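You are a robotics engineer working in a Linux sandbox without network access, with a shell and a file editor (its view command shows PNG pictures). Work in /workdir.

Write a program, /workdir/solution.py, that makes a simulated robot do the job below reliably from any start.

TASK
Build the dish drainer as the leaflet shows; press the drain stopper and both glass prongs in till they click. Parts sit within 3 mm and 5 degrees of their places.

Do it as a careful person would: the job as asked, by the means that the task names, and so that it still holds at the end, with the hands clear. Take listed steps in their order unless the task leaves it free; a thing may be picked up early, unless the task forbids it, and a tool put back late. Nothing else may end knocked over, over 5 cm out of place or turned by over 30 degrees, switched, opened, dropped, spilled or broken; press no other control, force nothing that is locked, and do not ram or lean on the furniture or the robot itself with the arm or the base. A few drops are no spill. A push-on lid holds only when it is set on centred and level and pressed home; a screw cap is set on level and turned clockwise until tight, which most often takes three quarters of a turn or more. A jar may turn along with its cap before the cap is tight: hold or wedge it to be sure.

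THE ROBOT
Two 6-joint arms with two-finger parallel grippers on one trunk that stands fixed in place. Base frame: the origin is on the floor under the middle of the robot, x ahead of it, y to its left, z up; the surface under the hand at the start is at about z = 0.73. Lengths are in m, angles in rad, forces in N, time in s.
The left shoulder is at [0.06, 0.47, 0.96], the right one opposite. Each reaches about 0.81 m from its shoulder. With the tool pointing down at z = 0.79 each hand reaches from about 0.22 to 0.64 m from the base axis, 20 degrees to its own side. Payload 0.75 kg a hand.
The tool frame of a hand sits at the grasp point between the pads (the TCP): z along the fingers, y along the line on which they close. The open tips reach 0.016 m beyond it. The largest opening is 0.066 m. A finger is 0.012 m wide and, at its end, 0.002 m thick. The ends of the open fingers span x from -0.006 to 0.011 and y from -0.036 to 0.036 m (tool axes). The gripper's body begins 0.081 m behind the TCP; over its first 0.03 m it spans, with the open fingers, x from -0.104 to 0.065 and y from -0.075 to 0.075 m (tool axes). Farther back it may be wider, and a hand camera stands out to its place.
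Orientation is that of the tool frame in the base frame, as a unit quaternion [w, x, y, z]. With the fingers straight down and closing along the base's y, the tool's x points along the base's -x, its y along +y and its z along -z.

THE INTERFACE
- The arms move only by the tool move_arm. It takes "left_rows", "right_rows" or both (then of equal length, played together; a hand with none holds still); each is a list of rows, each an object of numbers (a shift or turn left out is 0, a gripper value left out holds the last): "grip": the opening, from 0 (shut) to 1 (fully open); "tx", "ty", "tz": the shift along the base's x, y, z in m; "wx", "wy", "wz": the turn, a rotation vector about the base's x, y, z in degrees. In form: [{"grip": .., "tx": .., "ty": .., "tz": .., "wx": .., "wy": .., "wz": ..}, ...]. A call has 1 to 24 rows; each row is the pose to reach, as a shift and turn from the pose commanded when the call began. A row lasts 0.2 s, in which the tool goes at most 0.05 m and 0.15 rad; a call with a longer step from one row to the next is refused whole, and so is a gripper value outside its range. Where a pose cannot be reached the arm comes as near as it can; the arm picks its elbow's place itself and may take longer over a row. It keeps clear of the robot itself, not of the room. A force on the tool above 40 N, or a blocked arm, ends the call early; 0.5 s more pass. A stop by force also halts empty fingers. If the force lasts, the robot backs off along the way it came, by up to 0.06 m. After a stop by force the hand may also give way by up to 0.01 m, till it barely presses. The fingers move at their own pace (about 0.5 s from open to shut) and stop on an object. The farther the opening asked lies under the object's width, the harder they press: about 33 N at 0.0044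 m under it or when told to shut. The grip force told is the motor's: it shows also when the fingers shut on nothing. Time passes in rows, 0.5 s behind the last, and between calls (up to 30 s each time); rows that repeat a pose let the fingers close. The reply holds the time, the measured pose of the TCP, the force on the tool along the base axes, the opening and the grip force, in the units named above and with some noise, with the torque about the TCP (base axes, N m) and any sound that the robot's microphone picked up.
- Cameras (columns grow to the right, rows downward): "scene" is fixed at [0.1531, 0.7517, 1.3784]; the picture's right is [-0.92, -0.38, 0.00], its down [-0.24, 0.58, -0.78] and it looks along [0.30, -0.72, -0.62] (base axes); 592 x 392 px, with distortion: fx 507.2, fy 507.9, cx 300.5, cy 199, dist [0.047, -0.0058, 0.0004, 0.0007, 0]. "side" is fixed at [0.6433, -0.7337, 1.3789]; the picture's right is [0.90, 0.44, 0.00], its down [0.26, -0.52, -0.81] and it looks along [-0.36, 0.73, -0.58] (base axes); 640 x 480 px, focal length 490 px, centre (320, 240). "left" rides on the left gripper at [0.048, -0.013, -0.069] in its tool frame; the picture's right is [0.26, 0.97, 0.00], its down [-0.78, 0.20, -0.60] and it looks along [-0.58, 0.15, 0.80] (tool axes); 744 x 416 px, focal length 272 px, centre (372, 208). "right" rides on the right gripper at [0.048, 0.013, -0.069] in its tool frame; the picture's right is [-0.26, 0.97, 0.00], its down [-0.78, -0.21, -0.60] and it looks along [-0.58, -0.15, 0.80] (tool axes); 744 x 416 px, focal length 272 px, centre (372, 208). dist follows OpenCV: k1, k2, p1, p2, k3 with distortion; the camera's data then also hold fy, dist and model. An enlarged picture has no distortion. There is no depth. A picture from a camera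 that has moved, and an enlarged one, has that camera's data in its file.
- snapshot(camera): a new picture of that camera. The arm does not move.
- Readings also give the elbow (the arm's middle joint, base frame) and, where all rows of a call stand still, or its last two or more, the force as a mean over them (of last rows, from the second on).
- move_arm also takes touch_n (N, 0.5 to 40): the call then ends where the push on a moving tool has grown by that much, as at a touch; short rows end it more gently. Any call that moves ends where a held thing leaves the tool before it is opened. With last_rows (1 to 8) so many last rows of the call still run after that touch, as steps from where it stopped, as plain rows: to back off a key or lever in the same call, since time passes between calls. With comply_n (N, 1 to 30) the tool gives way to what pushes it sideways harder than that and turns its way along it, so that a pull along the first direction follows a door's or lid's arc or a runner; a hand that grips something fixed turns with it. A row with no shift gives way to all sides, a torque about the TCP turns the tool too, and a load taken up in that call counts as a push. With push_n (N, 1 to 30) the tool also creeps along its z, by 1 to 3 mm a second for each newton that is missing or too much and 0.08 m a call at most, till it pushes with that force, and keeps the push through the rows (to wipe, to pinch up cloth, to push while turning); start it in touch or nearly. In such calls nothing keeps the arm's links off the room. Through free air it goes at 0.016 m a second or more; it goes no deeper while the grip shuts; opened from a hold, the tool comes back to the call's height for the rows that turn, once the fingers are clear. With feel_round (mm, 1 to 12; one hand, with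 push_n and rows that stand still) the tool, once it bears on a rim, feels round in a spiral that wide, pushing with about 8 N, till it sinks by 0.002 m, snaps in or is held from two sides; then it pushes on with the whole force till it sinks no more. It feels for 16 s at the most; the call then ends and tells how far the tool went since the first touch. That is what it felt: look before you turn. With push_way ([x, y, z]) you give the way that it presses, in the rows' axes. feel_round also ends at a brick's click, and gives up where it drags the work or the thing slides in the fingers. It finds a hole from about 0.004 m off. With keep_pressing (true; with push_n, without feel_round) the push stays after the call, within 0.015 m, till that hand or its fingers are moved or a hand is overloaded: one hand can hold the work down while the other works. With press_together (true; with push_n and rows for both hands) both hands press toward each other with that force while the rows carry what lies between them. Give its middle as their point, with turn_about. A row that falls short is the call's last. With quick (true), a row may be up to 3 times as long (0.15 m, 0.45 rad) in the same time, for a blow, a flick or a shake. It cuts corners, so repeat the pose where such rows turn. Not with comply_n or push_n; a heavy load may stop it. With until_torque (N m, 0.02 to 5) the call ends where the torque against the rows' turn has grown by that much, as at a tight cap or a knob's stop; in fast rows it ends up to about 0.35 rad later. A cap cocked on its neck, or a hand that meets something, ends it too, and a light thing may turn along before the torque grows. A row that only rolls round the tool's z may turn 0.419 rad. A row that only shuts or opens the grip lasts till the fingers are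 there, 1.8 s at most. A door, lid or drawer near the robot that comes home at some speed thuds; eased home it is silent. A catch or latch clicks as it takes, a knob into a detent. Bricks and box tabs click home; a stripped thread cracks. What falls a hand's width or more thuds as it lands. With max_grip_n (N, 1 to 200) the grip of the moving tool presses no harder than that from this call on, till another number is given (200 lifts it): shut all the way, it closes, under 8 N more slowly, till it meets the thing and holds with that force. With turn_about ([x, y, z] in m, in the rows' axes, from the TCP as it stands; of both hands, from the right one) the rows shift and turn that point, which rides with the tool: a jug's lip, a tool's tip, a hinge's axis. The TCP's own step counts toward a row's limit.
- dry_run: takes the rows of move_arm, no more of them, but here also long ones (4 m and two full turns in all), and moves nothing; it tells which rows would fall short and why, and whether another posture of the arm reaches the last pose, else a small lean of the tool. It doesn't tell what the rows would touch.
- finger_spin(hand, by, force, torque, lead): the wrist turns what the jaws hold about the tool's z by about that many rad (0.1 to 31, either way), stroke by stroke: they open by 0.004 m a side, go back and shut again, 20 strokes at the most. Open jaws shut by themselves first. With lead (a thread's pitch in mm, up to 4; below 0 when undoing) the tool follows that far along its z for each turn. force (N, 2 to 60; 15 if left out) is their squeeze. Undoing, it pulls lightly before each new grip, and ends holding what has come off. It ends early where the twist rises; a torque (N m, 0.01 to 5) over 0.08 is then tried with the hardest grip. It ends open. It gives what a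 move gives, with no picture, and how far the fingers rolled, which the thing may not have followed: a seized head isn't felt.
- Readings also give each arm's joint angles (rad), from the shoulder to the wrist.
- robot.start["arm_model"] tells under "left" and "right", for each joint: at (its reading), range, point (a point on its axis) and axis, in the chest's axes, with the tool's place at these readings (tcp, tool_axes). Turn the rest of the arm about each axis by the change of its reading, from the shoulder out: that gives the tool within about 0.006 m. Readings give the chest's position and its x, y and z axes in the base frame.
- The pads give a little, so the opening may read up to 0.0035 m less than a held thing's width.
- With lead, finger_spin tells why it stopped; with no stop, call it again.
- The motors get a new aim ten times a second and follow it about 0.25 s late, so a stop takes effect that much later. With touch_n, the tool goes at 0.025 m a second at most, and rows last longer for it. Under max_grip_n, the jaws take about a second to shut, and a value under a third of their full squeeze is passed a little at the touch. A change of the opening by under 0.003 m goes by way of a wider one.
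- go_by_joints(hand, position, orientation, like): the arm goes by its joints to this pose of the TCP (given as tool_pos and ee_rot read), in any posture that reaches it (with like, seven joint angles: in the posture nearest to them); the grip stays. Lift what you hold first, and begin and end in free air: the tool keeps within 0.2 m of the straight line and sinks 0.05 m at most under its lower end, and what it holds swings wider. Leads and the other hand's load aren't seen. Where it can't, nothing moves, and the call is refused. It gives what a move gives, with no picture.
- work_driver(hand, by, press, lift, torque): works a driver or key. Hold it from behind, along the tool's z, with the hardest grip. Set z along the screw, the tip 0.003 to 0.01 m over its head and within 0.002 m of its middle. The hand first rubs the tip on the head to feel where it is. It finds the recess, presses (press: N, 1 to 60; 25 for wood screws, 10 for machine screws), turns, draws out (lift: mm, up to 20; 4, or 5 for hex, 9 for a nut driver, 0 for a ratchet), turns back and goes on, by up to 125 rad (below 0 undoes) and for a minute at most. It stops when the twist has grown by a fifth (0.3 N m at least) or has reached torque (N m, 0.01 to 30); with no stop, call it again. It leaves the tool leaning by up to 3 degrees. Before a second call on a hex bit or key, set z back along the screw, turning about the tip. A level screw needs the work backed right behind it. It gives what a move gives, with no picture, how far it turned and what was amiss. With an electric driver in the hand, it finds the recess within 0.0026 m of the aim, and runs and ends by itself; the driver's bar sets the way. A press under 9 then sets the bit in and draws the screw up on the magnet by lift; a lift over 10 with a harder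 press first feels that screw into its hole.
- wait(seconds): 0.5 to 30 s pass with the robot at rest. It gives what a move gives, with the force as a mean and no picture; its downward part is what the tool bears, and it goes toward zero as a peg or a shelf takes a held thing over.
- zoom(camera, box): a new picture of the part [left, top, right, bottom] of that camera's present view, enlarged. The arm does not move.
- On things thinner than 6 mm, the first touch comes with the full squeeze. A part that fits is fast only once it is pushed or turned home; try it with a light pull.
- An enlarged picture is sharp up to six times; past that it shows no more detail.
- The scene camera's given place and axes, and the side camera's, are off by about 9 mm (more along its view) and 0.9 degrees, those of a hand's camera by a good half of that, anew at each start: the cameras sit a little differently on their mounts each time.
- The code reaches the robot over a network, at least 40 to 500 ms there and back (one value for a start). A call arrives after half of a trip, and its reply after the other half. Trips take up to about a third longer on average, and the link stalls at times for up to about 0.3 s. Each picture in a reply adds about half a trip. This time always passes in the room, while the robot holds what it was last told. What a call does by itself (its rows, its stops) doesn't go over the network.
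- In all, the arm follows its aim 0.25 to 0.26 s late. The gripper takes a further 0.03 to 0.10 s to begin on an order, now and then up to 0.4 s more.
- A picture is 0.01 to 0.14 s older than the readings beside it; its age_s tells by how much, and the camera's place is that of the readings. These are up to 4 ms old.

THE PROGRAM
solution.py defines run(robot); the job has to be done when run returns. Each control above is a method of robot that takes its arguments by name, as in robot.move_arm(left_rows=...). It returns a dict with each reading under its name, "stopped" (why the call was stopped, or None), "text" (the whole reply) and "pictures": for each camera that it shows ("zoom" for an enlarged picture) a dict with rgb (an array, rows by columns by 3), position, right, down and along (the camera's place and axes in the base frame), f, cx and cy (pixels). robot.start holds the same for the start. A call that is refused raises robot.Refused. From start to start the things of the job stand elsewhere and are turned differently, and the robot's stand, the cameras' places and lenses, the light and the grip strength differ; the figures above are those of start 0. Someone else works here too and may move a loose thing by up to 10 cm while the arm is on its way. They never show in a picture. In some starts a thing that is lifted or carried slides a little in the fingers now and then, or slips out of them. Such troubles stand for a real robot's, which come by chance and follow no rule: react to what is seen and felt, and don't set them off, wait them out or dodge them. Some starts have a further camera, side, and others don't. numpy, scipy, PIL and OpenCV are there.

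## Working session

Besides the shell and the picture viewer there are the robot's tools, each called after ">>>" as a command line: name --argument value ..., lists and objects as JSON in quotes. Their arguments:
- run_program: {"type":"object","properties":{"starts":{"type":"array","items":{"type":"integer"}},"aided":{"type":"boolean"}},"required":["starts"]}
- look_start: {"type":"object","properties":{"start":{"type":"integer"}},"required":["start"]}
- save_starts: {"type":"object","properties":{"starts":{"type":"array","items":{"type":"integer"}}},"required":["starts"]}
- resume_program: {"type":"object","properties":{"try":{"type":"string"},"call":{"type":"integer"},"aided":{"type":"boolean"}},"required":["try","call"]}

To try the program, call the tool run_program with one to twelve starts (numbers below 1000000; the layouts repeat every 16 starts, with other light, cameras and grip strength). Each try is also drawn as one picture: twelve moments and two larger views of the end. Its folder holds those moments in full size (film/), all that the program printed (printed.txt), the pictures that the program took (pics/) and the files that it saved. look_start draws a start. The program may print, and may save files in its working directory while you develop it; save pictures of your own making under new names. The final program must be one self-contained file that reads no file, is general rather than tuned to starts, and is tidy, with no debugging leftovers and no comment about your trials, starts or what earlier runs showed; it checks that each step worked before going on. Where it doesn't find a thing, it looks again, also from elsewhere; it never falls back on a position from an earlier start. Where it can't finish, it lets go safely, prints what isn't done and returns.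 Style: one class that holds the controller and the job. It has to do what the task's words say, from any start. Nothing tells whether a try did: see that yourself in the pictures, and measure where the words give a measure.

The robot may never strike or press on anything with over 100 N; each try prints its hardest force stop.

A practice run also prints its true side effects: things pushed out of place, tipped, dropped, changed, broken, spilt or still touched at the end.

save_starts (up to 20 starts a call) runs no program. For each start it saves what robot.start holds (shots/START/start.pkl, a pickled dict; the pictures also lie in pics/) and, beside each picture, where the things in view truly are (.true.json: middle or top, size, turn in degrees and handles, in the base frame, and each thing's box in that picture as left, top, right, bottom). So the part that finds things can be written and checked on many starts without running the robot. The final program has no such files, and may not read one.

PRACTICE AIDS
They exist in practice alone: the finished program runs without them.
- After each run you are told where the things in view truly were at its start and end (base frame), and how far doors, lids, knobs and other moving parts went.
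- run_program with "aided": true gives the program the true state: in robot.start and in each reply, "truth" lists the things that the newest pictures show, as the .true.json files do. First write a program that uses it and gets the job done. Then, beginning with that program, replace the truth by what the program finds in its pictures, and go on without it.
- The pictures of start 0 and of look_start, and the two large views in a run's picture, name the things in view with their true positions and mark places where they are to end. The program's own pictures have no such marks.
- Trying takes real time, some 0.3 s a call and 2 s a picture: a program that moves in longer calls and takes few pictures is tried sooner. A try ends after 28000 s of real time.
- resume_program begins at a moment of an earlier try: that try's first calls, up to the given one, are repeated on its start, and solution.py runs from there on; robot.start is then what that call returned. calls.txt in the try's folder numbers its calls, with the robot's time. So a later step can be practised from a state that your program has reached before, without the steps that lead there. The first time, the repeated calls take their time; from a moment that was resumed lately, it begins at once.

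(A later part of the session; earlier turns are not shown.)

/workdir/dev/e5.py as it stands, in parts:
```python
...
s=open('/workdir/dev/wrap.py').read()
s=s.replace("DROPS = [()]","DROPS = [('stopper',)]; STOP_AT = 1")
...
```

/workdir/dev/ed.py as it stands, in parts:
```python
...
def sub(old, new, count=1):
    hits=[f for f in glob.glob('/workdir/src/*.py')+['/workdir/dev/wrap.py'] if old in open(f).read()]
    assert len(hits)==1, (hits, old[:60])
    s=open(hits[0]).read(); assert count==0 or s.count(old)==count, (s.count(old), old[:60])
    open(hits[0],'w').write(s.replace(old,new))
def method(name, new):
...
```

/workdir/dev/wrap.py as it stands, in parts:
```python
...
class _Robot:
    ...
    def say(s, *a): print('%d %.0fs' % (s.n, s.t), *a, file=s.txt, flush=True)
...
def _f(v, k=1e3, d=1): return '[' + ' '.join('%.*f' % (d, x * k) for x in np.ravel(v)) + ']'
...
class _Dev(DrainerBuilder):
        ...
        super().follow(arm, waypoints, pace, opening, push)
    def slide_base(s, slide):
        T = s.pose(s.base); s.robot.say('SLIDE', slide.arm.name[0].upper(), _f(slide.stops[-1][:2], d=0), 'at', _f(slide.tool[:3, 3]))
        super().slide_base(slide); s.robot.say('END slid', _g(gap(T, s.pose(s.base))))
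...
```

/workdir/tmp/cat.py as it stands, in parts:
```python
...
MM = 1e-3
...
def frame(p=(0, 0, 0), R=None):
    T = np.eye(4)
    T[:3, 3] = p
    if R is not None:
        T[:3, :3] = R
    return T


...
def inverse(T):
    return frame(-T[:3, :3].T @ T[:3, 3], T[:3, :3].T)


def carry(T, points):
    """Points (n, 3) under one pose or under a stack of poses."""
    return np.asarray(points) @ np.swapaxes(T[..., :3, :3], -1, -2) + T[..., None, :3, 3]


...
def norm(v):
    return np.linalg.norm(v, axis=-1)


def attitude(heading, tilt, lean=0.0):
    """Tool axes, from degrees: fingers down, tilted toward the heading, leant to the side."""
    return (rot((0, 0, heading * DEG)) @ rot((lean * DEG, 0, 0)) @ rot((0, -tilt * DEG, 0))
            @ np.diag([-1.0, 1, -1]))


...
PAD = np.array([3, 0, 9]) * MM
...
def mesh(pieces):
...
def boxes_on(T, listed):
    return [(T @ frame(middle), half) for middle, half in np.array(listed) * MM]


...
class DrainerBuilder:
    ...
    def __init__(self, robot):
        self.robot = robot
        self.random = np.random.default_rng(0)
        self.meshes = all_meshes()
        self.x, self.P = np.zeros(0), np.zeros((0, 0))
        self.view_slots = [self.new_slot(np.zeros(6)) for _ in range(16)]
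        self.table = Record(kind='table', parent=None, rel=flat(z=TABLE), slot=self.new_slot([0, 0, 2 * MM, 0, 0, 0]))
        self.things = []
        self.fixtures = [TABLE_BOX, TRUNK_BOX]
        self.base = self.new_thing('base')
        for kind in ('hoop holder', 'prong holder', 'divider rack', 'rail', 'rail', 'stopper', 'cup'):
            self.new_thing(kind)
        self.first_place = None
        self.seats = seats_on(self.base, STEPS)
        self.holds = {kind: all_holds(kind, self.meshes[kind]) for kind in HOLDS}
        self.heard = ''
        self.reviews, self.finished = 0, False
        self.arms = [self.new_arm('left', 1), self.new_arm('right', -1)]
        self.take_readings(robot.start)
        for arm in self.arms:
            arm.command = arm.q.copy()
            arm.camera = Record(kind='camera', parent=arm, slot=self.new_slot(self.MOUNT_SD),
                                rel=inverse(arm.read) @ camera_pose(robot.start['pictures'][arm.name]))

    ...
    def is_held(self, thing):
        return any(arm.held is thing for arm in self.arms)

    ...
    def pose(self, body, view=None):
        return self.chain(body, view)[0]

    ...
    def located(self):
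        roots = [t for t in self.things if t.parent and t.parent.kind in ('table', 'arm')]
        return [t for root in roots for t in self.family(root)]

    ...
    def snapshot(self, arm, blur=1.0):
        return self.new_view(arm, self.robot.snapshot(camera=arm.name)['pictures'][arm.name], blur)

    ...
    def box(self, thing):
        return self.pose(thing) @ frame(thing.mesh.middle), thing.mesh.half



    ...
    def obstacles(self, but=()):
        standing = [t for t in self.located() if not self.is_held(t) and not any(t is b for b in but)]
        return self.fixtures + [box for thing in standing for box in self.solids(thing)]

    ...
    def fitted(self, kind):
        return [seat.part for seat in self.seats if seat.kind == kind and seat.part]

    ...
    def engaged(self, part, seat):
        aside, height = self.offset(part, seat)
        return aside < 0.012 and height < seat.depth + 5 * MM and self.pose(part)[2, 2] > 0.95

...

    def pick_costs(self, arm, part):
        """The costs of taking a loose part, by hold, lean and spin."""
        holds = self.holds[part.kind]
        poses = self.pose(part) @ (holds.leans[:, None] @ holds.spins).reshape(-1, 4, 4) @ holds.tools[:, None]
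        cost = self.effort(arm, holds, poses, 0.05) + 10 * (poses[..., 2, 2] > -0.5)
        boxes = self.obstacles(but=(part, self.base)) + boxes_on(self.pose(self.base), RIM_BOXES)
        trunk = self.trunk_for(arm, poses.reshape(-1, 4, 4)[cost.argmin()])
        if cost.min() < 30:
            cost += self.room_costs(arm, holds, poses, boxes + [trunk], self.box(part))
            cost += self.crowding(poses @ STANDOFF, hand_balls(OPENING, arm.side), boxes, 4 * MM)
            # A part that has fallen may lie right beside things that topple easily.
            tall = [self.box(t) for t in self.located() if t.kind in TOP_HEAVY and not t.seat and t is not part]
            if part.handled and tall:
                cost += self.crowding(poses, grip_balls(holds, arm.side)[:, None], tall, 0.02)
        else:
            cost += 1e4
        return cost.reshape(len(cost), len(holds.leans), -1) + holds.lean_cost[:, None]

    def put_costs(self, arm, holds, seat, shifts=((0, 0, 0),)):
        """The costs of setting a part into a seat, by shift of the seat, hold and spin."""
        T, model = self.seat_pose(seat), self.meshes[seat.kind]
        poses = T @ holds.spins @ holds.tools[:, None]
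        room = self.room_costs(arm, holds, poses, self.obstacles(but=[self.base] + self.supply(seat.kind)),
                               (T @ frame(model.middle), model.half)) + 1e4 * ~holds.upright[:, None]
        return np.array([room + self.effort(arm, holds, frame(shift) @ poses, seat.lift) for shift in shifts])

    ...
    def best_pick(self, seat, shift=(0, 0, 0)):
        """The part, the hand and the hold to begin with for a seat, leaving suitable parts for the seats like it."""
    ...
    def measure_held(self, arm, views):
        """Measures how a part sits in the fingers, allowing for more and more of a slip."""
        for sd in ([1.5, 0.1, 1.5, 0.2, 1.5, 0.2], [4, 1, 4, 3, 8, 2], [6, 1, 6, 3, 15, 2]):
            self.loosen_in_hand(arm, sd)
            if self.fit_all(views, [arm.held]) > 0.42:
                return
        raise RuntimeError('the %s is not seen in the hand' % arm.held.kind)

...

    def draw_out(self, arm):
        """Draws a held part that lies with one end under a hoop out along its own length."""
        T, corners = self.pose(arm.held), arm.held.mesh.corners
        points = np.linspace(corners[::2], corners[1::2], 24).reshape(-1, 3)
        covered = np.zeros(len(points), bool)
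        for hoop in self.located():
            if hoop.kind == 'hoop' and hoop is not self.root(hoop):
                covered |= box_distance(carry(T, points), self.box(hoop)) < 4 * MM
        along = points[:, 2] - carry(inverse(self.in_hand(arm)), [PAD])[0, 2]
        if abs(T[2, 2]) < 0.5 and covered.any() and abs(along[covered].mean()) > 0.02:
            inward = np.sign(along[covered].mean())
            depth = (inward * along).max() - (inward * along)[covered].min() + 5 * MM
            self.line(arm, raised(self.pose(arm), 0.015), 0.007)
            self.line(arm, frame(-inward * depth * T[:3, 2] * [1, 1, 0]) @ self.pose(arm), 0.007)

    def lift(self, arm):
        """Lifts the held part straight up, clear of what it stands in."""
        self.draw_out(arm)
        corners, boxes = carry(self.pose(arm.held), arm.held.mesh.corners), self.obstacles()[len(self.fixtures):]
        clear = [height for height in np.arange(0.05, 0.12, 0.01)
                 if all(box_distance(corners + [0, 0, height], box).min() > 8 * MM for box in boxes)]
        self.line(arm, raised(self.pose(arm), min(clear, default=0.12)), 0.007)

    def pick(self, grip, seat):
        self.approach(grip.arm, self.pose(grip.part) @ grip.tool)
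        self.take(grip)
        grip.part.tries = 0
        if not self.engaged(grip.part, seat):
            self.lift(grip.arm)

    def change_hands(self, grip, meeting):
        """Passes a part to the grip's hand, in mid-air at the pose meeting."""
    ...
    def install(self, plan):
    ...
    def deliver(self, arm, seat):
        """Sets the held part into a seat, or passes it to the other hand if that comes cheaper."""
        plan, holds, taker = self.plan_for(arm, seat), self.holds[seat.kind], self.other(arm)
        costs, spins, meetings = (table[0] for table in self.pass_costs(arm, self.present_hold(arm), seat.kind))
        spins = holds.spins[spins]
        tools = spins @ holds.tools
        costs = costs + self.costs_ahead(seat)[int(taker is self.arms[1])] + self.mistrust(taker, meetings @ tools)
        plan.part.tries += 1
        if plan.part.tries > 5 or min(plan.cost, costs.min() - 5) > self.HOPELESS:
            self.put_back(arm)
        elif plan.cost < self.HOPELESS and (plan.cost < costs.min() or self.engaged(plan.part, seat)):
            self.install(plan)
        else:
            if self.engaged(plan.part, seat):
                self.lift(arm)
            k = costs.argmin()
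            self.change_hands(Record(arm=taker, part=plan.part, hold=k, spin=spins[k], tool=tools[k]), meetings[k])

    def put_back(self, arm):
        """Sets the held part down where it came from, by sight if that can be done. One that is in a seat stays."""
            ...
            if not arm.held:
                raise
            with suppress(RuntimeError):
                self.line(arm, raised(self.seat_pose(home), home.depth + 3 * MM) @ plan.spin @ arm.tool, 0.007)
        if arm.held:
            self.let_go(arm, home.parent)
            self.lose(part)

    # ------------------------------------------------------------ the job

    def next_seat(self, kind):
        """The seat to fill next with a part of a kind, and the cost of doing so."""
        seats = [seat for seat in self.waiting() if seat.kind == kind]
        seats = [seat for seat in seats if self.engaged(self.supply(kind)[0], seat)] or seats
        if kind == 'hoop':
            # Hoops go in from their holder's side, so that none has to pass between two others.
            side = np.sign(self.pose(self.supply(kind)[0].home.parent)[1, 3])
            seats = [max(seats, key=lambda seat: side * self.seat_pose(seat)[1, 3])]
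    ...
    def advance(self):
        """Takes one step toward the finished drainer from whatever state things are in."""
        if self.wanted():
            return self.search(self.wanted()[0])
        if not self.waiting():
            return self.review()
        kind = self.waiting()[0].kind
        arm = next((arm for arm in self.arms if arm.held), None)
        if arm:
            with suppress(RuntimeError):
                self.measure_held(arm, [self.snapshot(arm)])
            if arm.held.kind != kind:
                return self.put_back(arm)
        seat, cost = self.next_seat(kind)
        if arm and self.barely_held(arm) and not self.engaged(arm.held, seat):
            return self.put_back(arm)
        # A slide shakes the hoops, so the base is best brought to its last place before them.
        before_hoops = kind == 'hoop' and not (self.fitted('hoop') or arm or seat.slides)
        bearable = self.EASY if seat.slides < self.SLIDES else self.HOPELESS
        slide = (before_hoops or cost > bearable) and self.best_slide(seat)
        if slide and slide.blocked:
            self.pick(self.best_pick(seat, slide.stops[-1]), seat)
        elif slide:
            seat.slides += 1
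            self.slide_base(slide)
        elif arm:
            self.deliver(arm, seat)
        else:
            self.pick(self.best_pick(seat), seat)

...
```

```bash
cd /workdir; sed -n 150,444p src/a_geo.py
```

```text
def strain(shoulder, T):
    """A cost for tool poses that passes 1 near the ends of the arm's reach and of its joints' ranges."""
    q = np.abs(joints_for(shoulder, T))
    span = norm(wrist_of(T) - shoulder)
    excess = [(span - 0.55) / 0.035, (0.26 - span) / 0.06, (q[..., 3] - 1.2) / 0.8, (0.75 - q[..., 4]) / 0.35,
              (q[..., 4] - 1.85) / 0.22, (q[..., 5] - 2.0) / 0.7]
    return sum(np.maximum(e, 0) ** 4 for e in excess) + 0.05 * q[..., 5]


def hand_balls(opening, side):
    """Balls (x, y, z, radius) in tool axes that cover the fingers, the gripper and its camera."""
    finger = [(0, 1, 14.5, 1.5), (7, 1, 14.5, 1.5), (-2, 4, 5, 3), (8, 4, 5, 3), (-5, 8, -8, 6), (8, 8, -8, 6),
              (-9, 12, -25, 9), (8, 12, -25, 9), (-13, 16, -47, 12), (16, 16, -47, 12), (-10, 18, -70, 13),
              (8, 18, -70, 13)]
    fingers = np.array([(x, s * y, z, r) for x, y, z, r in finger for s in (-1, 1)])
    body = [(x, y, -98, 19) for x in (-12, 12) for y in (-58, -29, 0, 29, 58)]
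    body += [(x, y, -90, 9) for x in (-22, 22) for y in (-66, 66)]
    body += [(0, 0, z, 36) for z in (-140, -170, -200)]
    body += [(-45, 0, -130, 24), (-84, 0, -114, 35), (52, -15 * side, -76, 18)]
    travel = np.vstack([np.sign(fingers) * [0, 0.5, 0, 0], np.zeros((len(body), 4))])
    return np.vstack([fingers, body]) * MM + np.multiply.outer(opening, travel)


def grip_balls(holds, side):
    """For each of some holds, balls that cover the open hand, its tips as they shut, and its widest parts' way in."""
    balls = hand_balls(holds.opening, side)
    tips = [hand_balls(opening, side)[:, :12] for opening in (holds.width, (holds.width + holds.opening) / 2)]
    wake = [balls[:, -2:] - [0, 0, back, 0] for back in (0.025, 0.05, 0.075)]
    return np.concatenate([balls, *tips, *wake], 1)


def tightness(room, margin):
    """A cost that rises from 0 at the margin to 4 where there is no room."""
    return 4 * np.maximum(1 - room / margin, 0) ** 2


def box_distance(points, box):
    T, half = box
    d = np.abs((points - T[:3, 3]) @ T[:3, :3]) - half
    return norm(np.maximum(d, 0)) + np.minimum(d.max(-1), 0)


# ---------------------------------------------------------------- part models, in mm

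# Red, green, blue, and whether the brightness depends too much on the light to be relied on.
PAINT = dict(table=(175, 175, 180, 0), tray=(92, 100, 112, 0), floor=(76, 83, 93, 0), hole=(22, 20, 20, 0),
             wood=(165, 130, 85, 0), green=(90, 155, 62, 0), orange=(200, 100, 42, 0), white=(205, 207, 202, 1),
             rim=(205, 207, 202, 1), inner=(120, 122, 117, 0), steel=(170, 170, 170, 1), finger=(0, 0, 0, 0))


def skin(rings, paints, at=(0, 0, 0)):
    """Triangles between successive rings. A paint marked '~' gives no edges worth fitting."""
    count, n = rings.shape[:2]
    i, j = np.meshgrid(np.arange(count - 1), np.arange(n), indexing='ij')
    a, b = i * n + j, i * n + (j + 1) % n
    faces = np.stack([a, b, b + n, a, b + n, a + n], -1).reshape(-1, 3)
    paints = [paints] * (count - 1) if isinstance(paints, str) else paints
    return rings.reshape(-1, 3) + at, faces, np.repeat(paints, 2 * n)


def lathe(profile, paints, at=(0, 0, 0), half=None, n=6):
    """Sweeps a profile of (radius, z) round an axis or a rectangle; a radius of None closes it."""
    if half is None:
        angle = np.arange(4 * n) * np.pi / 2 / n
        core, out = 0, np.c_[np.cos(angle), np.sin(angle)]
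    else:
        corners = np.array([[1, 1], [-1, 1], [-1, -1], [1, -1]])
        angle = (np.arange(4)[:, None] + np.linspace(0, 1, n + 1)).ravel() * np.pi / 2
        core, out = np.repeat(corners * half, n + 1, 0), np.c_[np.cos(angle), np.sin(angle)] if n else corners
    rings = [np.c_[0 * out if r is None else core + r * out, np.full(len(out), z)] for r, z in profile]
    return skin(np.array(rings, float), paints, at)


def block(half_x, half_y, bottom, top, paints, at=(0, 0, 0)):
    return lathe([(None, bottom), (0, bottom), (0, top), (None, top)], paints, at, (half_x, half_y), 0)


def turned(piece, vector, at):
    return piece[0] @ rot(vector).T + at, piece[1], piece[2]


def slab(half_x, half_y, half_z, corner, edge, height):
    """A green block with rounded corners in its x-z outline and rounded edges at its y faces."""
    end = [(corner - edge * (1 - np.cos(a)), half_y - edge * (1 - np.sin(a))) for a in np.radians([0, 30, 60, 88])]
    end.append((None, half_y))
    piece = lathe([(r, -z) for r, z in end[::-1]] + end, 'green', half=(half_x - corner, half_z - corner), n=3)
    return turned(piece, (np.pi / 2, 0, 0), (0, 0, height))


def bead(outer, inner, top, r):
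    """Profile of a wall's rounded top."""
    angles = np.radians([0, 30, 60, 90])
    return ([(outer - r + r * np.cos(a), top - r + r * np.sin(a)) for a in angles]
            + [(inner + r - r * np.sin(a), top - r + r * np.cos(a)) for a in angles])


def mesh(pieces):
    starts = np.cumsum([0] + [len(p[0]) for p in pieces])
    V = np.vstack([p[0] for p in pieces]) * MM
    F = np.vstack([p[1] + s for p, s in zip(pieces, starts)])
    N = np.cross(V[F[:, 1]] - V[F[:, 0]], V[F[:, 2]] - V[F[:, 0]])
    real = norm(N) > 1e-12
    F, N, marked = F[real], N[real] / norm(N[real])[:, None], np.concatenate([p[2] for p in pieces])[real]
    paint = np.char.lstrip(marked, '~')
    sides = {}
    for face, corners in enumerate(F.tolist()):
        for a, b in zip(corners, corners[1:] + corners[:1]):
            sides.setdefault((min(a, b), max(a, b)), []).append(face)
    edges, pairs = map(np.array, zip(*[(e, f) for e, f in sides.items() if len(f) == 2]))
    fold = (N[pairs[:, 0]] * N[pairs[:, 1]]).sum(1)
    colour = np.array([PAINT[p] for p in paint], float)
    sharp = (fold < 0.78) | (colour[pairs[:, 0]] != colour[pairs[:, 1]]).any(1)
    keep = (sharp | (fold < 0.9999)) & (paint == marked)[pairs].all(1)
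    return Record(V=V, F=F, N=N, paint=paint, colour=colour,
                  edges=edges[keep], pairs=pairs[keep], sharp=sharp[keep],
                  middle=(V.max(0) + V.min(0)) / 2, half=(V.max(0) - V.min(0)) / 2,
                  corners=np.array(list(product(*zip(V.min(0), V.max(0))))))


def outline_of(model, paint, count=240):
    """Points spread along a model's edges, taken from the middle of those that have a certain paint."""
    A, D = model.V[model.edges[:, 0]], np.diff(model.V[model.edges], axis=1)[:, 0]
    length = np.r_[0, np.cumsum(norm(D))]
    s = (np.arange(count) + 0.5) * length[-1] / count
    k = np.searchsorted(length, s) - 1
    points, painted = A[k] + ((s - length[k]) / norm(D[k]))[:, None] * D[k], model.paint[model.pairs[k, 0]] == paint
    middle = points[painted].mean(0)
    return Record(points=points - middle, middle=middle, painted=painted, directions=D[k], sharp=model.sharp[k],
                  normals=model.N[model.pairs[k].T])


DRAIN = (110, -74)
RAILS = [(-46, -55), (-46, 55)]
CUP = (113, 44)
SOCKETS = [(85, -34), (135, -34)]
HOOP_HOLES = [-64, -32, 0, 32, 64]
HOOP_TOP = (0, 0, 95 * MM)
# Middles and half sizes of boxes that cover a hoop, and the rim of the base.
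HOOP_BOXES = [((0, 0, 95), (6, 28, 7)), ((0, 0, 93), (3, 48, 5)), ((0, 0, 45), (3, 58, 45))]
RIM_BOXES = [((x, 0, 10), (1.5, 104, 10)) for x in (-158, 158)] + [((0, y, 10), (159, 1.5, 10)) for y in (-103, 103)]


def boxes_on(T, listed):
    return [(T @ frame(middle), half) for middle, half in np.array(listed) * MM]


def base_mesh():
    pieces = [lathe([(None, 0), (11, 0)] + bead(11, 8, 20, 1.3) + [(8, 8), (None, 8)],
                    ['~tray'] + ['tray'] * 4 + ['~tray'] * 5 + ['~floor'], half=(148.5, 93.5), n=4)]
    for (x, y), end in product(RAILS, (-86, 86)):
        pieces.append(lathe([(None, 8), (3, 8), (3, 20.5), (1.5, 22), (None, 22)], 'tray', (x + end, y, 0), n=4))
    for place, outer, inner, top in [(s, 8.9, 4.2, 24) for s in SOCKETS] + [(DRAIN, 12.45, 8.3, 17)]:
        profile = [(None, 8), (outer, 8), (outer, top), (inner + 1, top), (inner, top - 0.7), (inner, 8.1), (None, 8.1)]
        pieces.append(lathe(profile, ['tray'] * 4 + ['hole', '~hole'], (*place, 0)))
    for quarter in range(4):
        d, length = ((28.8, 20), (42.8, 16))[quarter % 2]
        cut = [(d, 8), (d + 4, 8), (d + 4, 18.5), (d + 1.6, 18.5), (d, 16.3)]
        core = [np.mean(cut, 0)] * 5
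        rings = [[(x, y, z) for x, z in c] for c, y in ((core, length), (cut, length), (cut, -length), (core, -length))]
        pieces.append(turned(skin(np.array(rings), 'tray'), (0, 0, quarter * np.pi / 2), (*CUP, 0)))
    return mesh(pieces)


def rail_mesh():
    holes = [lathe([(3.61, 22.02), (3.6, 22.02), (None, 22.02)], ['wood', 'hole'], (x, 0, 0), n=4)
             for x in [-86, 86] + HOOP_HOLES]
    return mesh([block(98, 12, 0, 22, 'wood')] + holes)


def hoop_mesh():
    leg = [(55, 0, 0, 0), (55, 0, 0, 1.8), (55, 1.5, 0, 3), (55, 40, 0, 3)]
    leg += [(37 + 18 * np.cos(a), 77 + 18 * np.sin(a), a, 3) for a in np.linspace(0, np.pi / 2, 6)]
    wire = leg + [(-y, z, np.pi - a, r) for y, z, a, r in leg[::-1]]
    u = np.arange(12) * np.pi / 6
    rings = [np.c_[r * np.cos(u), y + r * np.sin(u) * np.cos(a), z + r * np.sin(u) * np.sin(a)] for y, z, a, r in wire]
    return mesh([skin(np.array(rings), 'steel'), slab(6, 28, 7, 2.5, 2.5, 95)])


def cup_mesh():
    pieces = [lathe([(None, 0), (6, 0)] + bead(6, 3.5, 90, 0.8) + [(3.5, 3), (None, 3)],
                    ['white'] * 2 + ['rim'] * 6 + ['inner', 'inner', '~inner'], half=(22, 36), n=4)]
    pieces += [block(3, 1.5, 3, 85, ['~inner', 'inner', 'white'], (x, y, 0)) for x in (-22.5, 22.5) for y in (-4, 4)]
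    return mesh(pieces)


def prong_mesh():
    profile = [(None, 0), (3, 0), (4, 1), (4, 14), (7, 14), (7, 99), (8, 99), (8, 110), (4, 114), (None, 114)]
    return mesh([lathe(profile, ['white'] * 5 + ['green'] * 4)])


def stopper_mesh():
    profile = [(None, 0), (7, 0), (8, 1), (8, 7), (12.5, 7), (12.5, 10.2), (7, 10.2), (7, 25), (5, 27), (None, 27)]
    return mesh([lathe(profile, 'orange')])


def finger_mesh(opening):
    # Sections along a finger: z, front edge, back edge, thickness. The fingers toe in by 6 degrees.
    cuts = [(16, 8.6, -1.5, 1.25), (-11.8, 14.1, -11.4, 10.8), (-29.8, 17.75, -17.95, 16.7), (-40.8, 20.1, -22, 19.6),
            (-45.8, 27.3, -23.9, 18.6), (-51.8, 27.5, -26, 19), (-58.8, 25, -26, 19), (-80, 20, -22, 19)]
    rings = []
    for z, front, back, thick in cuts:
        y = opening / MM / 2 + 0.1025 * max(14.2 - z, 0)
        rings.append([(front, y, z), (back, y, z), (back, y + thick, z), (front, y + thick, z)])
    rings = np.array([[np.mean(rings[0], 0)] * 4] + rings + [[np.mean(rings[-1], 0)] * 4])
    paints = ['finger'] * 5 + ['~finger'] * 4
    return mesh([skin(rings, paints), skin(rings[:, ::-1] * [1, -1, 1], paints)])


def all_meshes():
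    bars = [block(98, 12, 6, 44, 'wood', (0, y, 0)) for y in (-55, 55)]
    cheeks = [block(32, 2.5, 10, 40, 'wood', (0, y, 0)) for y in (-5, 5)]
    return {'base': base_mesh(), 'stopper': stopper_mesh(), 'rail': rail_mesh(), 'hoop': hoop_mesh(),
            'cup': cup_mesh(), 'divider': mesh([slab(24.5, 2, 52.5, 8, 0.8, 52.5)]), 'prong': prong_mesh(),
            'hoop holder': mesh([block(100, 70, 0, 6, 'wood')] + bars),
            'divider rack': mesh([block(35, 22, 0, 10, 'wood')] + cheeks),
            'prong holder': mesh([block(50, 25, 0, 20, 'wood')])}


# ---------------------------------------------------------------- the kit

# What each holder carries, where, and how deep (mm).
STOCK = {'hoop holder': [('hoop', (38 * k, 0, 8), 36) for k in range(-2, 3)],
         'divider rack': [('divider', (0, 0, 10), 30)],
         'prong holder': [('prong', (x, 0, 6), 14) for x in (-26, 26)]}

# The leaflet's order: part, its place on the base, depth of its fit (mm).
STEPS = ([('stopper', (*DRAIN, 10), 7)] + [('rail', (*p, 8), 14) for p in RAILS]
         + [('hoop', (RAILS[0][0] + x, 0, 8), 22) for x in HOOP_HOLES]
         + [('cup', (*CUP, 8), 10.5), ('divider', (*CUP, 11), 84)] + [('prong', (*p, 10), 14) for p in SOCKETS])
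# The round parts, which are also those that click.
ROUND = ('stopper', 'prong')
TOP_HEAVY = ('cup', 'divider', 'prong')
# The paint by which a part that has fallen over is spotted.
TELLTALE = {'stopper': 'orange', 'rail': 'wood', 'hoop': 'green', 'divider': 'green', 'prong': 'green'}

# Ways to hold each part, the best first: height of the pads, their largest shift along the part,
# width between them, opening on approach (all mm), heading and largest tilt (degrees).
HOLDS = {'stopper': [(20.5, 0, 14, 36, 0, 15), (22, 0, 14, 36, 0, 40)],
         'rail': [(14, 60, 24, 38, 0, 35)],
         'hoop': [(98.5, 19, 12, 24, 90, 70)],
         'cup': [(78, 24, 56, 66, 90, 45)],
         'divider': [(99, 12, 4, 24, 0, 50), (96, 0, 49, 64, 90, 20)],
         'prong': [(104.5, 0, 16, 34, 0, 45)]}
# The same for taking a part from its side, with the hand's turn from upright (tilt, lean) and how far
# the pads stay short of the part's middle. These serve to pick a part up or pass it on, not to fit it.
SIDE_HOLDS = {'stopper': [(20, 0, 14, 30, 0, 45, 90, 0, 2), (7, 0, 25, 40, 0, 45, 110, 0, 2)],
              'rail': [(11, 60, 22, 38, 0, 30, 0, 90, 3)],
              'hoop': [(95, 19, 14, 30, 90, 45, 0, 90, 3)],
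              'divider': [(height, 0, 49, 64, 90, 45, 90, 0, 6) for height in (45, 18, 72)],
              'prong': [(height, 0, 14, 28, 0, 45, 90, 0, 3) for height in (60, 25, 82)]}

# Poses of a part's middle at which it may change hands.
MEETINGS = np.array([frame((0.36, 0, 0.99), Rotation.from_euler('ZYX', angles, degrees=True).as_matrix())
                     for angles in product(range(0, 360, 15), range(-90, 91, 30), range(-90, 91, 45))])

# Rounds of places to look over the table from: x, y to the hand's own side, heading, tilt.
LOOKOUTS = [[(0.32, 0.2, 10, -20), (0.38, 0.26, 10, -10), (0.44, 0.2, 10, 0)],
            [(0.52, 0.3, -20, 0), (0.5, 0.42, 30, -5), (0.33, 0.38, -20, -20)]]


def hold_rows(model, rank, height, farthest, width, opening, heading, most, side_tilt=0, side_lean=0, short=0):
    """For each hold of one sort: tool pose in the part's axes, width, opening, cost, and if it serves for fitting."""
    upright = not (side_tilt or side_lean)
    shifts = np.unique(np.linspace(-farthest, farthest, 5 if upright else 3))
    for shift, tilt, side in product(shifts, range(-most, most + 1, 5 if upright else 15), [1] if upright else [-1, 1]):
        pads = np.array([0, 0, height]) + shift * attitude(heading, 0)[:, 0]
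        tool = frame(pads * MM, attitude(heading, tilt + side * side_tilt, side * side_lean))
        # A part that is held off its middle swings this far if the grip gives.
        swing = np.arctan2(abs(shift), abs(height - model.middle[2] / MM))
        cost = 0.25 * (tilt / min(most, 55)) ** 2 + 0.4 * swing + 0.22 * rank + (not upright)
        yield tool @ frame(-PAD - [0, 0, short * MM]), width * MM, opening * MM, cost, upright


def all_holds(kind, model):
    """A part's holds, the spins that leave it the same, and the leans with which a hold may be taken."""
    rows = [row for sorts in (HOLDS[kind], SIDE_HOLDS.get(kind, [])) for rank, sort in enumerate(sorts)
            for row in hold_rows(model, rank, *sort)]
    tools, width, opening, cost, upright = map(np.array, zip(*rows))
    angles = np.array([0, -12, 12, -21, 21, -30, 30] if kind == 'rail' else [0])
    pads = frame((0, 0, HOLDS[kind][0][0] * MM))
    return Record(tools=tools, width=width, opening=opening, cost=cost, upright=upright,
                  spins=np.array([flat(yaw=a * DEG) for a in range(0, 360, 30 if kind in ROUND else 180)]),
                  leans=np.array([pads @ frame((0, 0, 0.14 * MM * abs(a)), rot((a * DEG, 0, 0))) @ inverse(pads)
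                                  for a in angles]),
                  lean_cost=np.abs(angles) / 18, passes=None)


def new_seat(kind, parent, rel, depth):
    return Record(kind=kind, parent=parent, rel=rel, depth=depth, lift=0.1 if kind == 'hoop' else depth + 0.03,
                  part=None, slides=0, fills=0)


def seats_on(parent, listed):
    return [new_seat(kind, parent, frame(np.array(place) * MM), depth * MM) for kind, place, depth in listed]
```

```bash
cd /workdir; grep -n "PAD =\|STANDOFF =\|HOOP_BOXES" src/*.py dev/*.py | cut -c1-160; sed -n '/^LAYERS/,$p' src/b_vis.py | head -90; cat dev/t72.py dev/t72.sh; cat dev/off.py | head -50
```

```text
src/a_geo.py:98:PAD = np.array([3, 0, 9]) * MM
src/a_geo.py:99:STANDOFF = frame((0, 0, -0.08))
src/a_geo.py:289:HOOP_BOXES = [((0, 0, 95), (6, 28, 7)), ((0, 0, 93), (3, 48, 5)), ((0, 0, 45), (3, 58, 45))]
src/d_move.py:122:        return boxes_on(self.pose(thing), HOOP_BOXES) if thing.kind == 'hoop' else [self.box(thing)]
dev/e4.py:66:sub("REACH = 0.592\n","STANDOFF = frame((0, 0, -0.08))\nREACH = 0.592\n")
LAYERS = [['wood'], ['green'], ['orange'], ['tray', 'floor', 'inner'], ['rim']]
CELL = 0.004
GRID = np.stack(np.meshgrid(np.arange(0.12, 0.85, CELL), np.arange(-0.68, 0.68, CELL), indexing='ij'), -1)


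def colour_layers(view, hidden):
    """How far each pixel is wooden, green, orange, dark, or on a thin bright line, and if it shows."""
    L = np.log(cv2.GaussianBlur(view.image, (0, 0), 0.8) + 6)
    shown = L[~hidden][::7]
    grey = shown[np.ptp(shown, axis=1) < 0.4]
    grey = grey if len(grey) > 100 else shown
    L = L - np.median(grey[grey.mean(1) >= np.percentile(grey.mean(1), 60)], 0)
    red, yellow = L[..., 0] - L[..., 1], L[..., 1] - L[..., 2]
    ridge = cv2.morphologyEx(L.mean(2), cv2.MORPH_TOPHAT, np.ones((7, 7)))

    def above(value, low, high):
        return np.clip((value - low) / (high - low), 0, 1)

    layers = [above(yellow, 0.15, 0.28) * above(red, 0.03, 0.12) * above(-red, -0.52, -0.42),
              above(yellow, 0.2, 0.4) * above(-red, 0.15, 0.3),
              above(yellow, 0.2, 0.4) * above(red, 0.42, 0.55),
              above(-L.mean(2), 0.1, 0.6) * above(-yellow, -0.3, -0.18),
              cv2.dilate(above(ridge, 0.06, 0.2) * above(L.mean(2), -0.4, -0.2), np.ones((3, 3))), np.ones_like(red)]
    return (np.stack(layers, -1) * ~hidden[..., None]).astype('f4')


def edge_layers(view):
    """How much more of an edge each pixel has than its surroundings, for eight directions across the edge."""
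    L = np.log(cv2.GaussianBlur(view.image, (0, 0), 0.8) + 10)
    gradient = cv2.Sobel(L, -1, 1, 0) + 1j * cv2.Sobel(L, -1, 0, 1)
    layers = []
    for angle in np.arange(8) * np.pi / 8:
        g = gradient * np.exp(-1j * angle)
        height = np.maximum(np.abs(g.real) - 1.5 * np.abs(g.imag), 0).max(2).astype('f4')
        edge = cv2.dilate(height ** 2 / (height ** 2 + 0.2 ** 2), np.ones((2, 2)))
        layers.append(cv2.GaussianBlur(edge, (0, 0), 1.2) - 0.7 * cv2.blur(edge, (31, 31)))
    return np.stack(layers, -1)


def likeness(view, clues, outline, poses):
    """A quick score for many poses in camera axes: edges under the outline, and the colour under its painted points."""
    X, R = carry(poses, outline.points), poses[:, :3, :3]
    offset = np.einsum('nij,ni->nj', R, poses[:, :3, 3])
    one, two = (offset @ N.T + (N * outline.points).sum(1) < 0 for N in outline.normals)
    shows = (one != two) | (outline.sharp & one)
    across = np.cross(X, outline.directions @ np.swapaxes(R, 1, 2))
    direction = np.round(np.arctan2(across[..., 1], across[..., 0]) * 8 / np.pi).astype(int) % 8
    v, u = pixel_of(view, X)
    edges = (clues[v, u, direction] * shows).sum(1) / (shows.sum(1) + 1)
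    return 2 * edges + clues[v, u, 8][:, outline.painted].mean(1)


def footprint_score(layer, triangles):
    """At each cell, how well a layer fills the triangles' outline and leaves a band round it empty."""
    reach = int(np.abs(triangles).max() / CELL) + 6
    inside = np.zeros((2 * reach + 1,) * 2, np.uint8)
    for corners in np.round((triangles[..., ::-1] / CELL + reach) * 16).astype(np.int32):
        cv2.fillConvexPoly(inside, corners, 1, shift=4)
    band = cv2.dilate(inside, np.ones((9, 9))) - cv2.dilate(inside, np.ones((3, 3)))
    kernel = (inside / inside.sum() - band / band.sum()).astype('f4')
    return cv2.filter2D(layer, -1, kernel, borderType=cv2.BORDER_CONSTANT)


"t72.py layouts: pick and delivery costs of the fallen parts of t71"
from t71 import *
for S in map(int,sys.argv[1:]):
    for n,case in enumerate(pickle.load(open(f'../tmp/falls{S}.pkl','rb'))):
        b,p,seat=restore(case); H=b.holds[p.kind]
        if p.kind=='rail': continue
        P=np.array([b.pick_costs(a,p) for a in b.arms]); k,h,l,s=np.unravel_index(P.argmin(),P.shape); a=b.arms[k]
        T=b.pose(p)@H.leans[l]@H.spins[s]@H.tools[h]; B=m.grip_balls(H,a.side)[h]; c=m.carry(T,B[:,:3])
        obs=[(t.kind,x) for t in b.located() if t is not p and t is not b.base for x in b.solids(t)]+[('rim',x) for x in m.boxes_on(b.pose(b.base),m.RIM_BOXES)]+list(zip(('trunk','leaflet'),b.fixtures[1:]))
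        r=[((d:=m.box_distance(c,x)-B[:,3]).min(),kind,B[d.argmin(),2]) for kind,x in obs]; r=min(r)
        print(p.kind,S,n,'%.2f'%P.min(),'strain %.1f'%m.strain(a.shoulder,T),'room %.0f %s z%.0f'%(1e3*r[0],r[1].replace(' ','_'),1e3*r[2]),'table %.1f'%(1e3*((c[:,2]-B[:,3]).min()-m.TABLE)),'onbase' if b.box(p)[0][2,3]>m.TABLE+dict(hoop=.02,divider=.006,prong=.012,stopper=.019)[p.kind] else '',flush=True)
cd /workdir/dev; (python3 t72.py 0 1 2 3 4 5 6 7 > ../tmp/f_a.txt & python3 t72.py 8 9 10 11 12 13 14 15 > ../tmp/f_b.txt; wait)
cat ../tmp/f_a.txt ../tmp/f_b.txt | awk '{n[$1]++; if($4>3)a[$1]++; if($4>5)b[$1]++; if($4>8)c[$1]++; if($4>24)d[$1]++} END{for(k in n) print k,n[k],">3:",a[k]+0,">5:",b[k]+0,">8:",c[k]+0,">24:",d[k]+0}'
"offline helpers"
import sys, glob, json, pickle, time, types
sys.path.insert(0, '/workdir')
import numpy as np, cv2
from mont import mont
def load():
    src = '\n\n'.join(open(f).read() for f in sorted(glob.glob('/workdir/src/*.py')))
    import os
    for a,b in eval(os.environ.get('SUB','[]')): assert a in src,a; src=src.replace(a,b)
    m = types.ModuleType('sol'); open('/workdir/tmp/cat.py','w').write(src)
    exec(compile(src, '/workdir/tmp/cat.py', 'exec'), m.__dict__); return m
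def truths(S):
    out = {}
    for f in glob.glob(f'/workdir/shots/{S%16}/pics/*.true.json'):
        for t in json.load(open(f))['things']: out[(t['name'], tuple(t['centre']))] = t
    return list(out.values())
NAME = {'base':'drainer base','rail':'drainer rail','hoop':'plate hoop','cup':'cutlery cup','divider':'cup divider','prong':'glass prong','stopper':'drain stopper'}
def draw(m, b, view, things=None, scale=1):
    im = np.clip(view.image,0,255).astype(np.uint8)
    im = cv2.resize(im, None, fx=scale, fy=scale, interpolation=cv2.INTER_CUBIC)
    for t in things or b.located() + [view.fingers]:
        M = m.inverse(b.pose(view.camera, view)) @ b.pose(t, view)
        p = m.contour(view, t.mesh, M, *b.scene(view))
        if p is None: continue
        for (u, v), e in zip(p.uv, p.either):
            x, y = int(round((u+.5)*scale-.5)), int(round((v+.5)*scale-.5))
            im[y:y+1+(scale>1), x:x+1+(scale>1)] = (0,255,255) if e else (255,0,0)
    return im
def readlog(d):
    f=open(f'/workdir/runs/{d}/log.pkl','rb'); out=[]
    while True:
        try: out.append(pickle.load(f))
        except Exception: return out
def saved_views(d):
    return {x[2]:x[3] for x in readlog(d) if x[0]=='view'}
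def as_view(m, d, name, v, meshes):
    from PIL import Image
    view=types.SimpleNamespace(image=np.array(Image.open(picmap(d)[name]).convert('RGB')).astype('f4'),f=v['f'],centre=v['centre'],size=v['size'])
    scene=[(meshes[k],M) for k,M,_ in v['things']]+[(m.finger_mesh(o),M) for o,M in v['fingers']]
    return view,scene
def overlay(m, d, name, v, meshes, scale=1, marks=True):
    view,scene=as_view(m,d,name,v,meshes)
    im=view.image*min(2.5,200/np.percentile(view.image,95))
    im=cv2.resize(np.clip(im,0,255).astype(np.uint8),None,fx=scale,fy=scale,interpolation=cv2.INTER_CUBIC if scale>1 else cv2.INTER_AREA)
    for model,M in scene if marks else []:
        p=m.contour(view,model,M,scene,v['W'][:3,2])
        if p is None: continue
        for (u,w),e in zip(p.uv,p.either):
            y,x=int(round((w+.5)*scale-.5)),int(round((u+.5)*scale-.5)); k=1+(scale>=2); im[y:y+k,x:x+k]=(0,255,255) if e else (255,0,0)
    cv2.putText(im,name,(3,12),0,.45,(255,255,0)); return im
```

```bash
cd /workdir/dev; cat ed.py; cat t71.py
```

```text
import glob
def sub(old, new, count=1):
    hits=[f for f in glob.glob('/workdir/src/*.py')+['/workdir/dev/wrap.py'] if old in open(f).read()]
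    assert len(hits)==1, (hits, old[:60])
    s=open(hits[0]).read(); assert count==0 or s.count(old)==count, (s.count(old), old[:60])
    open(hits[0],'w').write(s.replace(old,new))
def method(name, new):
    "replace a method (or function) of the solution"
    import re
    for f in glob.glob('/workdir/src/*.py'):
        s=open(f).read()
        mm=re.search(r'^( *)def %s\(.*?(?=^\1(?:def |# -----)|^\S|\Z)'%name, s, re.S|re.M) if ('    def %s('%name) in s else re.search(r'^()def %s\(.*?\n(?=\S|\Z)'%name, s, re.S|re.M)
        if mm:
            tail='' if not new.strip() else '\n\n' if mm.group(1) else '\n\n\n'
            open(f,'w').write(s[:mm.start()]+new.strip('\n')+tail+s[mm.end():]); return
    raise KeyError(name)
"t71.py layouts: costs of fetching parts that fell on their way"
from t9 import *
rng=np.random.default_rng(0)
LYING=dict(hoop=[(0,90,0),(0,-90,0)],divider=[(90,0,0),(-90,0,0)],prong=[(90,0,0)],stopper=[(110,0,0)],rail=[(0,0,0),(90,0,0)])
def cases(S,N=4):
    b=setup(S); out=[]
    def take(g):
        b.put(g.part,g.arm,m.inverse(b.holds[g.part.kind].tools[g.hold]),np.zeros(6)); g.arm.held=g.part; b.other(g.arm).held=None
    def pick(g,seat):
        p=g.part; A,B=b.box(p)[0][:3,3],b.seat_pose(seat)[:3,3]; n=0
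        for _ in range(200):
            if p.kind not in LYING or n>=(N//2 if p.kind=='hoop' else N): break
            c=A+(B-A)*rng.random()+rng.normal(size=3)*.035
            R=m.rot((0,0,rng.random()*6.28))@m.rot(np.radians(LYING[p.kind][rng.integers(len(LYING[p.kind]))]))
            T=m.frame(c,R)@m.frame(-p.mesh.middle); V=m.carry(T,p.mesh.V); E=p.mesh.edges; V=np.vstack([V[E[:,0]]*s+V[E[:,1]]*(1-s) for s in (0,.25,.5,.75)])
            F=V.copy(); F[:,2]=.74; on=m.box_distance(F,b.box(b.base))<0
            if on.any() and not on.all() and p.kind not in('hoop','rail'): continue
            dz=m.TABLE+(0 if not on.any() else .031 if p.kind=='hoop' else .022 if p.kind=='rail' else .009)-V[:,2].min(); V[:,2]+=dz; T[2,3]+=dz
            if any(m.box_distance(V,x).min()<-.001 for x in b.obstacles(but=(p,b.base))[1:]): continue
            n+=1; out.append((S,b.things.index(p) if 0 else [t is p for t in b.things].index(True),[s is seat for s in b.seats].index(True),T,[(b.pose(t),[t.seat is s for s in b.seats].index(True) if t.seat else None) for t in b.things]))
        take(g)
    def slide(sl): b.base.rel=m.frame(sl.stops[-1])@b.base.rel
    def install(plan): plan.arm.held=None; b.settle(plan.part,plan.seat)
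    b.slide_base,b.install,b.pick,b.change_hands=slide,install,pick,lambda g,M:take(g); b.snapshot=b.measure_held=lambda *a:None
    while b.waiting(): b.advance()
    return out
def restore(case):
    S,i,j,T,st=case; b=setup(S)
    for k,(t,(P,s)) in enumerate(zip(b.things,st)):
        if t is b.base: b.put(t,b.table,m.inverse(b.pose(b.table))@P,np.zeros(6))
    for t,(P,s) in zip(b.things,st):
        if s is not None: b.settle(t,b.seats[s])
    p=b.things[i]; b.put(p,b.table,m.inverse(b.pose(b.table))@T,np.zeros(6)); p.handled=True
    return b,p,b.seats[j]
if __name__=='__main__':
    for S in map(int,sys.argv[1:]): pickle.dump(cases(S),open(f'../tmp/falls{S}.pkl','wb'))
```

```bash
cd /workdir/dev; cp -r ../src ../tmp/src_036; bash t72.sh; python3 - <<'PY'
from ed import *
sub("""# Middles and half sizes of boxes that cover a hoop, and the rim of the base.
HOOP_BOXES = [((0, 0, 95), (6, 28, 7)), ((0, 0, 93), (3, 48, 5)), ((0, 0, 45), (3, 58, 45))]
""","""# Middles and half sizes of boxes that cover the things that are far from being a block, and the rim of the base.
BOXES = {'hoop': [((0, 0, 95), (6, 28, 7)), ((0, 0, 93), (3, 48, 5)), ((0, 0, 45), (3, 58, 45))],
         'hoop holder': [((0, 0, 3), (100, 70, 3)), ((0, -55, 22), (98, 12, 22)), ((0, 55, 22), (98, 12, 22))],
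         'divider rack': [((0, 0, 5), (35, 22, 5)), ((0, 0, 20), (32, 8, 20))]}
""")
sub("boxes_on(self.pose(thing), HOOP_BOXES) if thing.kind == 'hoop' else [self.box(thing)]","boxes_on(self.pose(thing), BOXES[thing.kind]) if thing.kind in BOXES else [self.box(thing)]")
sub("""# The same for taking a part from its side, with the hand's turn from upright (tilt, lean) and how far
# the pads stay short of the part's middle. These serve to pick a part up or pass it on, not to fit it.""",
"""# The same for taking a part from its side, with the hand's turn from upright (tilt, lean) and how far the pads
# are short of the part's middle and beside it. These serve to pick a part up or pass it on, not to fit it.""")
sub("'hoop': [(95, 19, 14, 30, 90, 45, 0, 90, 3)],","'hoop': [(95, 19, 14, 30, 90, 45, 0, 90, 3),\n                       *[(height, 0, 6, 22, 0, 30, 90, 0, 3.5, 55) for height in (62, 30)]],")
method('hold_rows','''
def hold_rows(model, rank, height, farthest, width, opening, heading, most, turn=0, lean=0, short=0, beside=0):
    """For each hold of one sort: tool pose in the part's axes, width, opening, cost, and if it serves for fitting."""
    upright = not (turn or lean)
    shifts = np.unique(np.linspace(-farthest, farthest, 5 if upright else 3))
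    for shift, tilt, side in product(shifts, range(-most, most + 1, 5 if upright else 15), [1] if upright else [-1, 1]):
        pads = np.array([0, beside, height]) + shift * attitude(heading, 0)[:, 0]
        tool = frame(pads * MM, attitude(heading, tilt + side * turn, side * lean))
        # A part that is held off its middle swings this far if the grip gives.
        swing = np.arctan2(abs(shift) + beside, abs(height - model.middle[2] / MM))
        cost = 0.25 * (tilt / min(most, 55)) ** 2 + 0.4 * swing + 0.22 * rank + (not upright)
        yield tool @ frame(-PAD - [0, 0, short * MM]), width * MM, opening * MM, cost, upright
''')
method('supply','''
    def fallen(self, kind):
        return [part for part in self.located() if part.kind == kind and part.handled and part.parent is self.table]

    def supply(self, kind):
        """The loose parts of a kind. One in a hand, half in a seat, in the way or fallen goes before the others."""
        loose = [part for part in self.located() if part.kind == kind and not part.seat]
        held = [part for part in loose if self.is_held(part)]
        begun = [part for part in loose for seat in self.seats
                 if seat.kind == kind and not seat.part and self.engaged(part, seat)]
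        return held or begun[:1] or [part for part in loose if part is self.in_the_way] or self.fallen(kind) or loose
''')
sub('''    def put_costs(self''','''    def reaches_under(self, part, hoop):
        """Whether a part reaches through under a hoop's arch."""
        points = np.linspace(*part.mesh.V[part.mesh.edges.T], 26).reshape(-1, 3)
        x, y, z = carry(inverse(self.pose(hoop)) @ self.pose(part), points).T / MM
        under = x[(np.abs(x) < 12) & (np.abs(y) < 55) & (z < 88)]
        return (under < -4).any() and (under > 4).any()

    def hindrance(self, kind):
        """A standing hoop that has to go before a fallen part of a kind can be lifted, or None."""
        def cost(part, but=()):
            return min(self.pick_costs(arm, part, but).min() for arm in self.arms)

        standing = self.fitted('hoop') + [hoop for hoop in self.located()
                                          if hoop.kind == kind == 'hoop' and hoop.parent is hoop.home.parent]
        for part in self.fallen(kind):
            over = [hoop for hoop in standing if self.reaches_under(part, hoop)]
            if over:
                return min(over, key=cost)
            if cost(part) > cost(part, standing) + 3:
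                return min(standing, key=lambda hoop: norm((self.box(hoop)[0] - self.box(part)[0])[:2, 3]))
        return None

    def put_costs(self''')
sub('''    def pick_costs(self, arm, part):
        """The costs of taking a loose part, by hold, lean and spin."""''','''    def pick_costs(self, arm, part, but=()):
        """The costs of taking a loose part, by hold, lean and spin, if the things in but were gone."""''')
sub("self.obstacles(but=(part, self.base))","self.obstacles([part, self.base, *but])")
method('draw_out','')
sub("        self.draw_out(arm)\n","")
sub("""        self.heard = ''
        self.reviews""","""        self.in_the_way = None
        self.heard = ''
        self.reviews""")
sub('''        elif plan.cost < self.HOPELESS and (plan.cost < costs.min() or self.engaged(plan.part, seat)):
            self.install(plan)
        else:
            if self.engaged(plan.part, seat):
                self.lift(arm)
            k = costs.argmin()
            self.change_hands(Record(arm=taker, part=plan.part, hold=k, spin=spins[k], tool=tools[k]), meetings[k])
''','''        elif plan.cost > self.HOPELESS or (plan.cost > costs.min() and not self.engaged(plan.part, seat)):
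            if self.engaged(plan.part, seat):
                self.lift(arm)
            k = costs.argmin()
            self.change_hands(Record(arm=taker, part=plan.part, hold=k, spin=spins[k], tool=tools[k]), meetings[k])
        elif seat is plan.part.home:
            self.put_back(arm)
        else:
            self.install(plan)
''')
sub('''    # ------------------------------------------------------------ the job
''','''    def take_out(self, hoop, kind):
        """Takes a fitted hoop back to its holder, where it stays until the parts of a kind are in."""
        self.seats.sort(key=lambda seat: seat is hoop.seat and kind != 'hoop')
        hoop.seat.part = hoop.seat = None
        self.pick(self.best_pick(hoop.home), hoop.home)
        while self.is_held(hoop):
            self.measure_held(hoop.parent, [self.snapshot(hoop.parent)])
            self.deliver(hoop.parent, hoop.home)

    # ------------------------------------------------------------ the job
''')
sub('''                return self.put_back(arm)
        seat, cost = self.next_seat(kind)
''','''                return self.put_back(arm)
        self.in_the_way = None if arm else self.hindrance(kind)
        if self.in_the_way and self.in_the_way.seat:
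            return self.take_out(self.in_the_way, kind)
        seat, cost = self.next_seat(kind)
''')
sub('''    def slide_base(s, slide):''','''    def take_out(s, hoop, kind):
        s.robot.say('TAKEOUT', _f(hoop.seat.rel[:3, 3], d=0), kind); super().take_out(hoop, kind)
    def slide_base(s, slide):''')
PY
bash t72.sh; grep -h "^hoop" ../tmp/f_a.txt ../tmp/f_b.txt | awk '$4>5' | head -40
```

```text
divider 64 >3: 64 >5: 12 >8: 6 >24: 1
stopper 64 >3: 20 >5: 15 >8: 10 >24: 0
prong 128 >3: 21 >5: 14 >8: 9 >24: 0
hoop 160 >3: 38 >5: 23 >8: 16 >24: 1
divider 64 >3: 64 >5: 9 >8: 6 >24: 1
stopper 64 >3: 20 >5: 15 >8: 10 >24: 0
prong 128 >3: 21 >5: 14 >8: 9 >24: 0
hoop 160 >3: 16 >5: 7 >8: 4 >24: 0
hoop 0 17 6.84 strain 0.2 room -2 hoop z-47 table 32.0 onbase
hoop 4 18 9.05 strain 0.2 room -8 hoop z-114 table 32.3 onbase
hoop 5 19 8.71 strain 0.4 room -1 hoop z5 table 29.6 onbase
hoop 6 19 5.02 strain 0.5 room 1 hoop z-47 table 32.0 onbase
hoop 13 19 13.34 strain 3.4 room -8 hoop z-114 table 32.8 onbase
hoop 14 20 14.57 strain 0.5 room -8 hoop z-47 table 32.0 onbase
hoop 15 19 6.51 strain 0.1 room -1 hoop z-47 table 31.8 onbase
```

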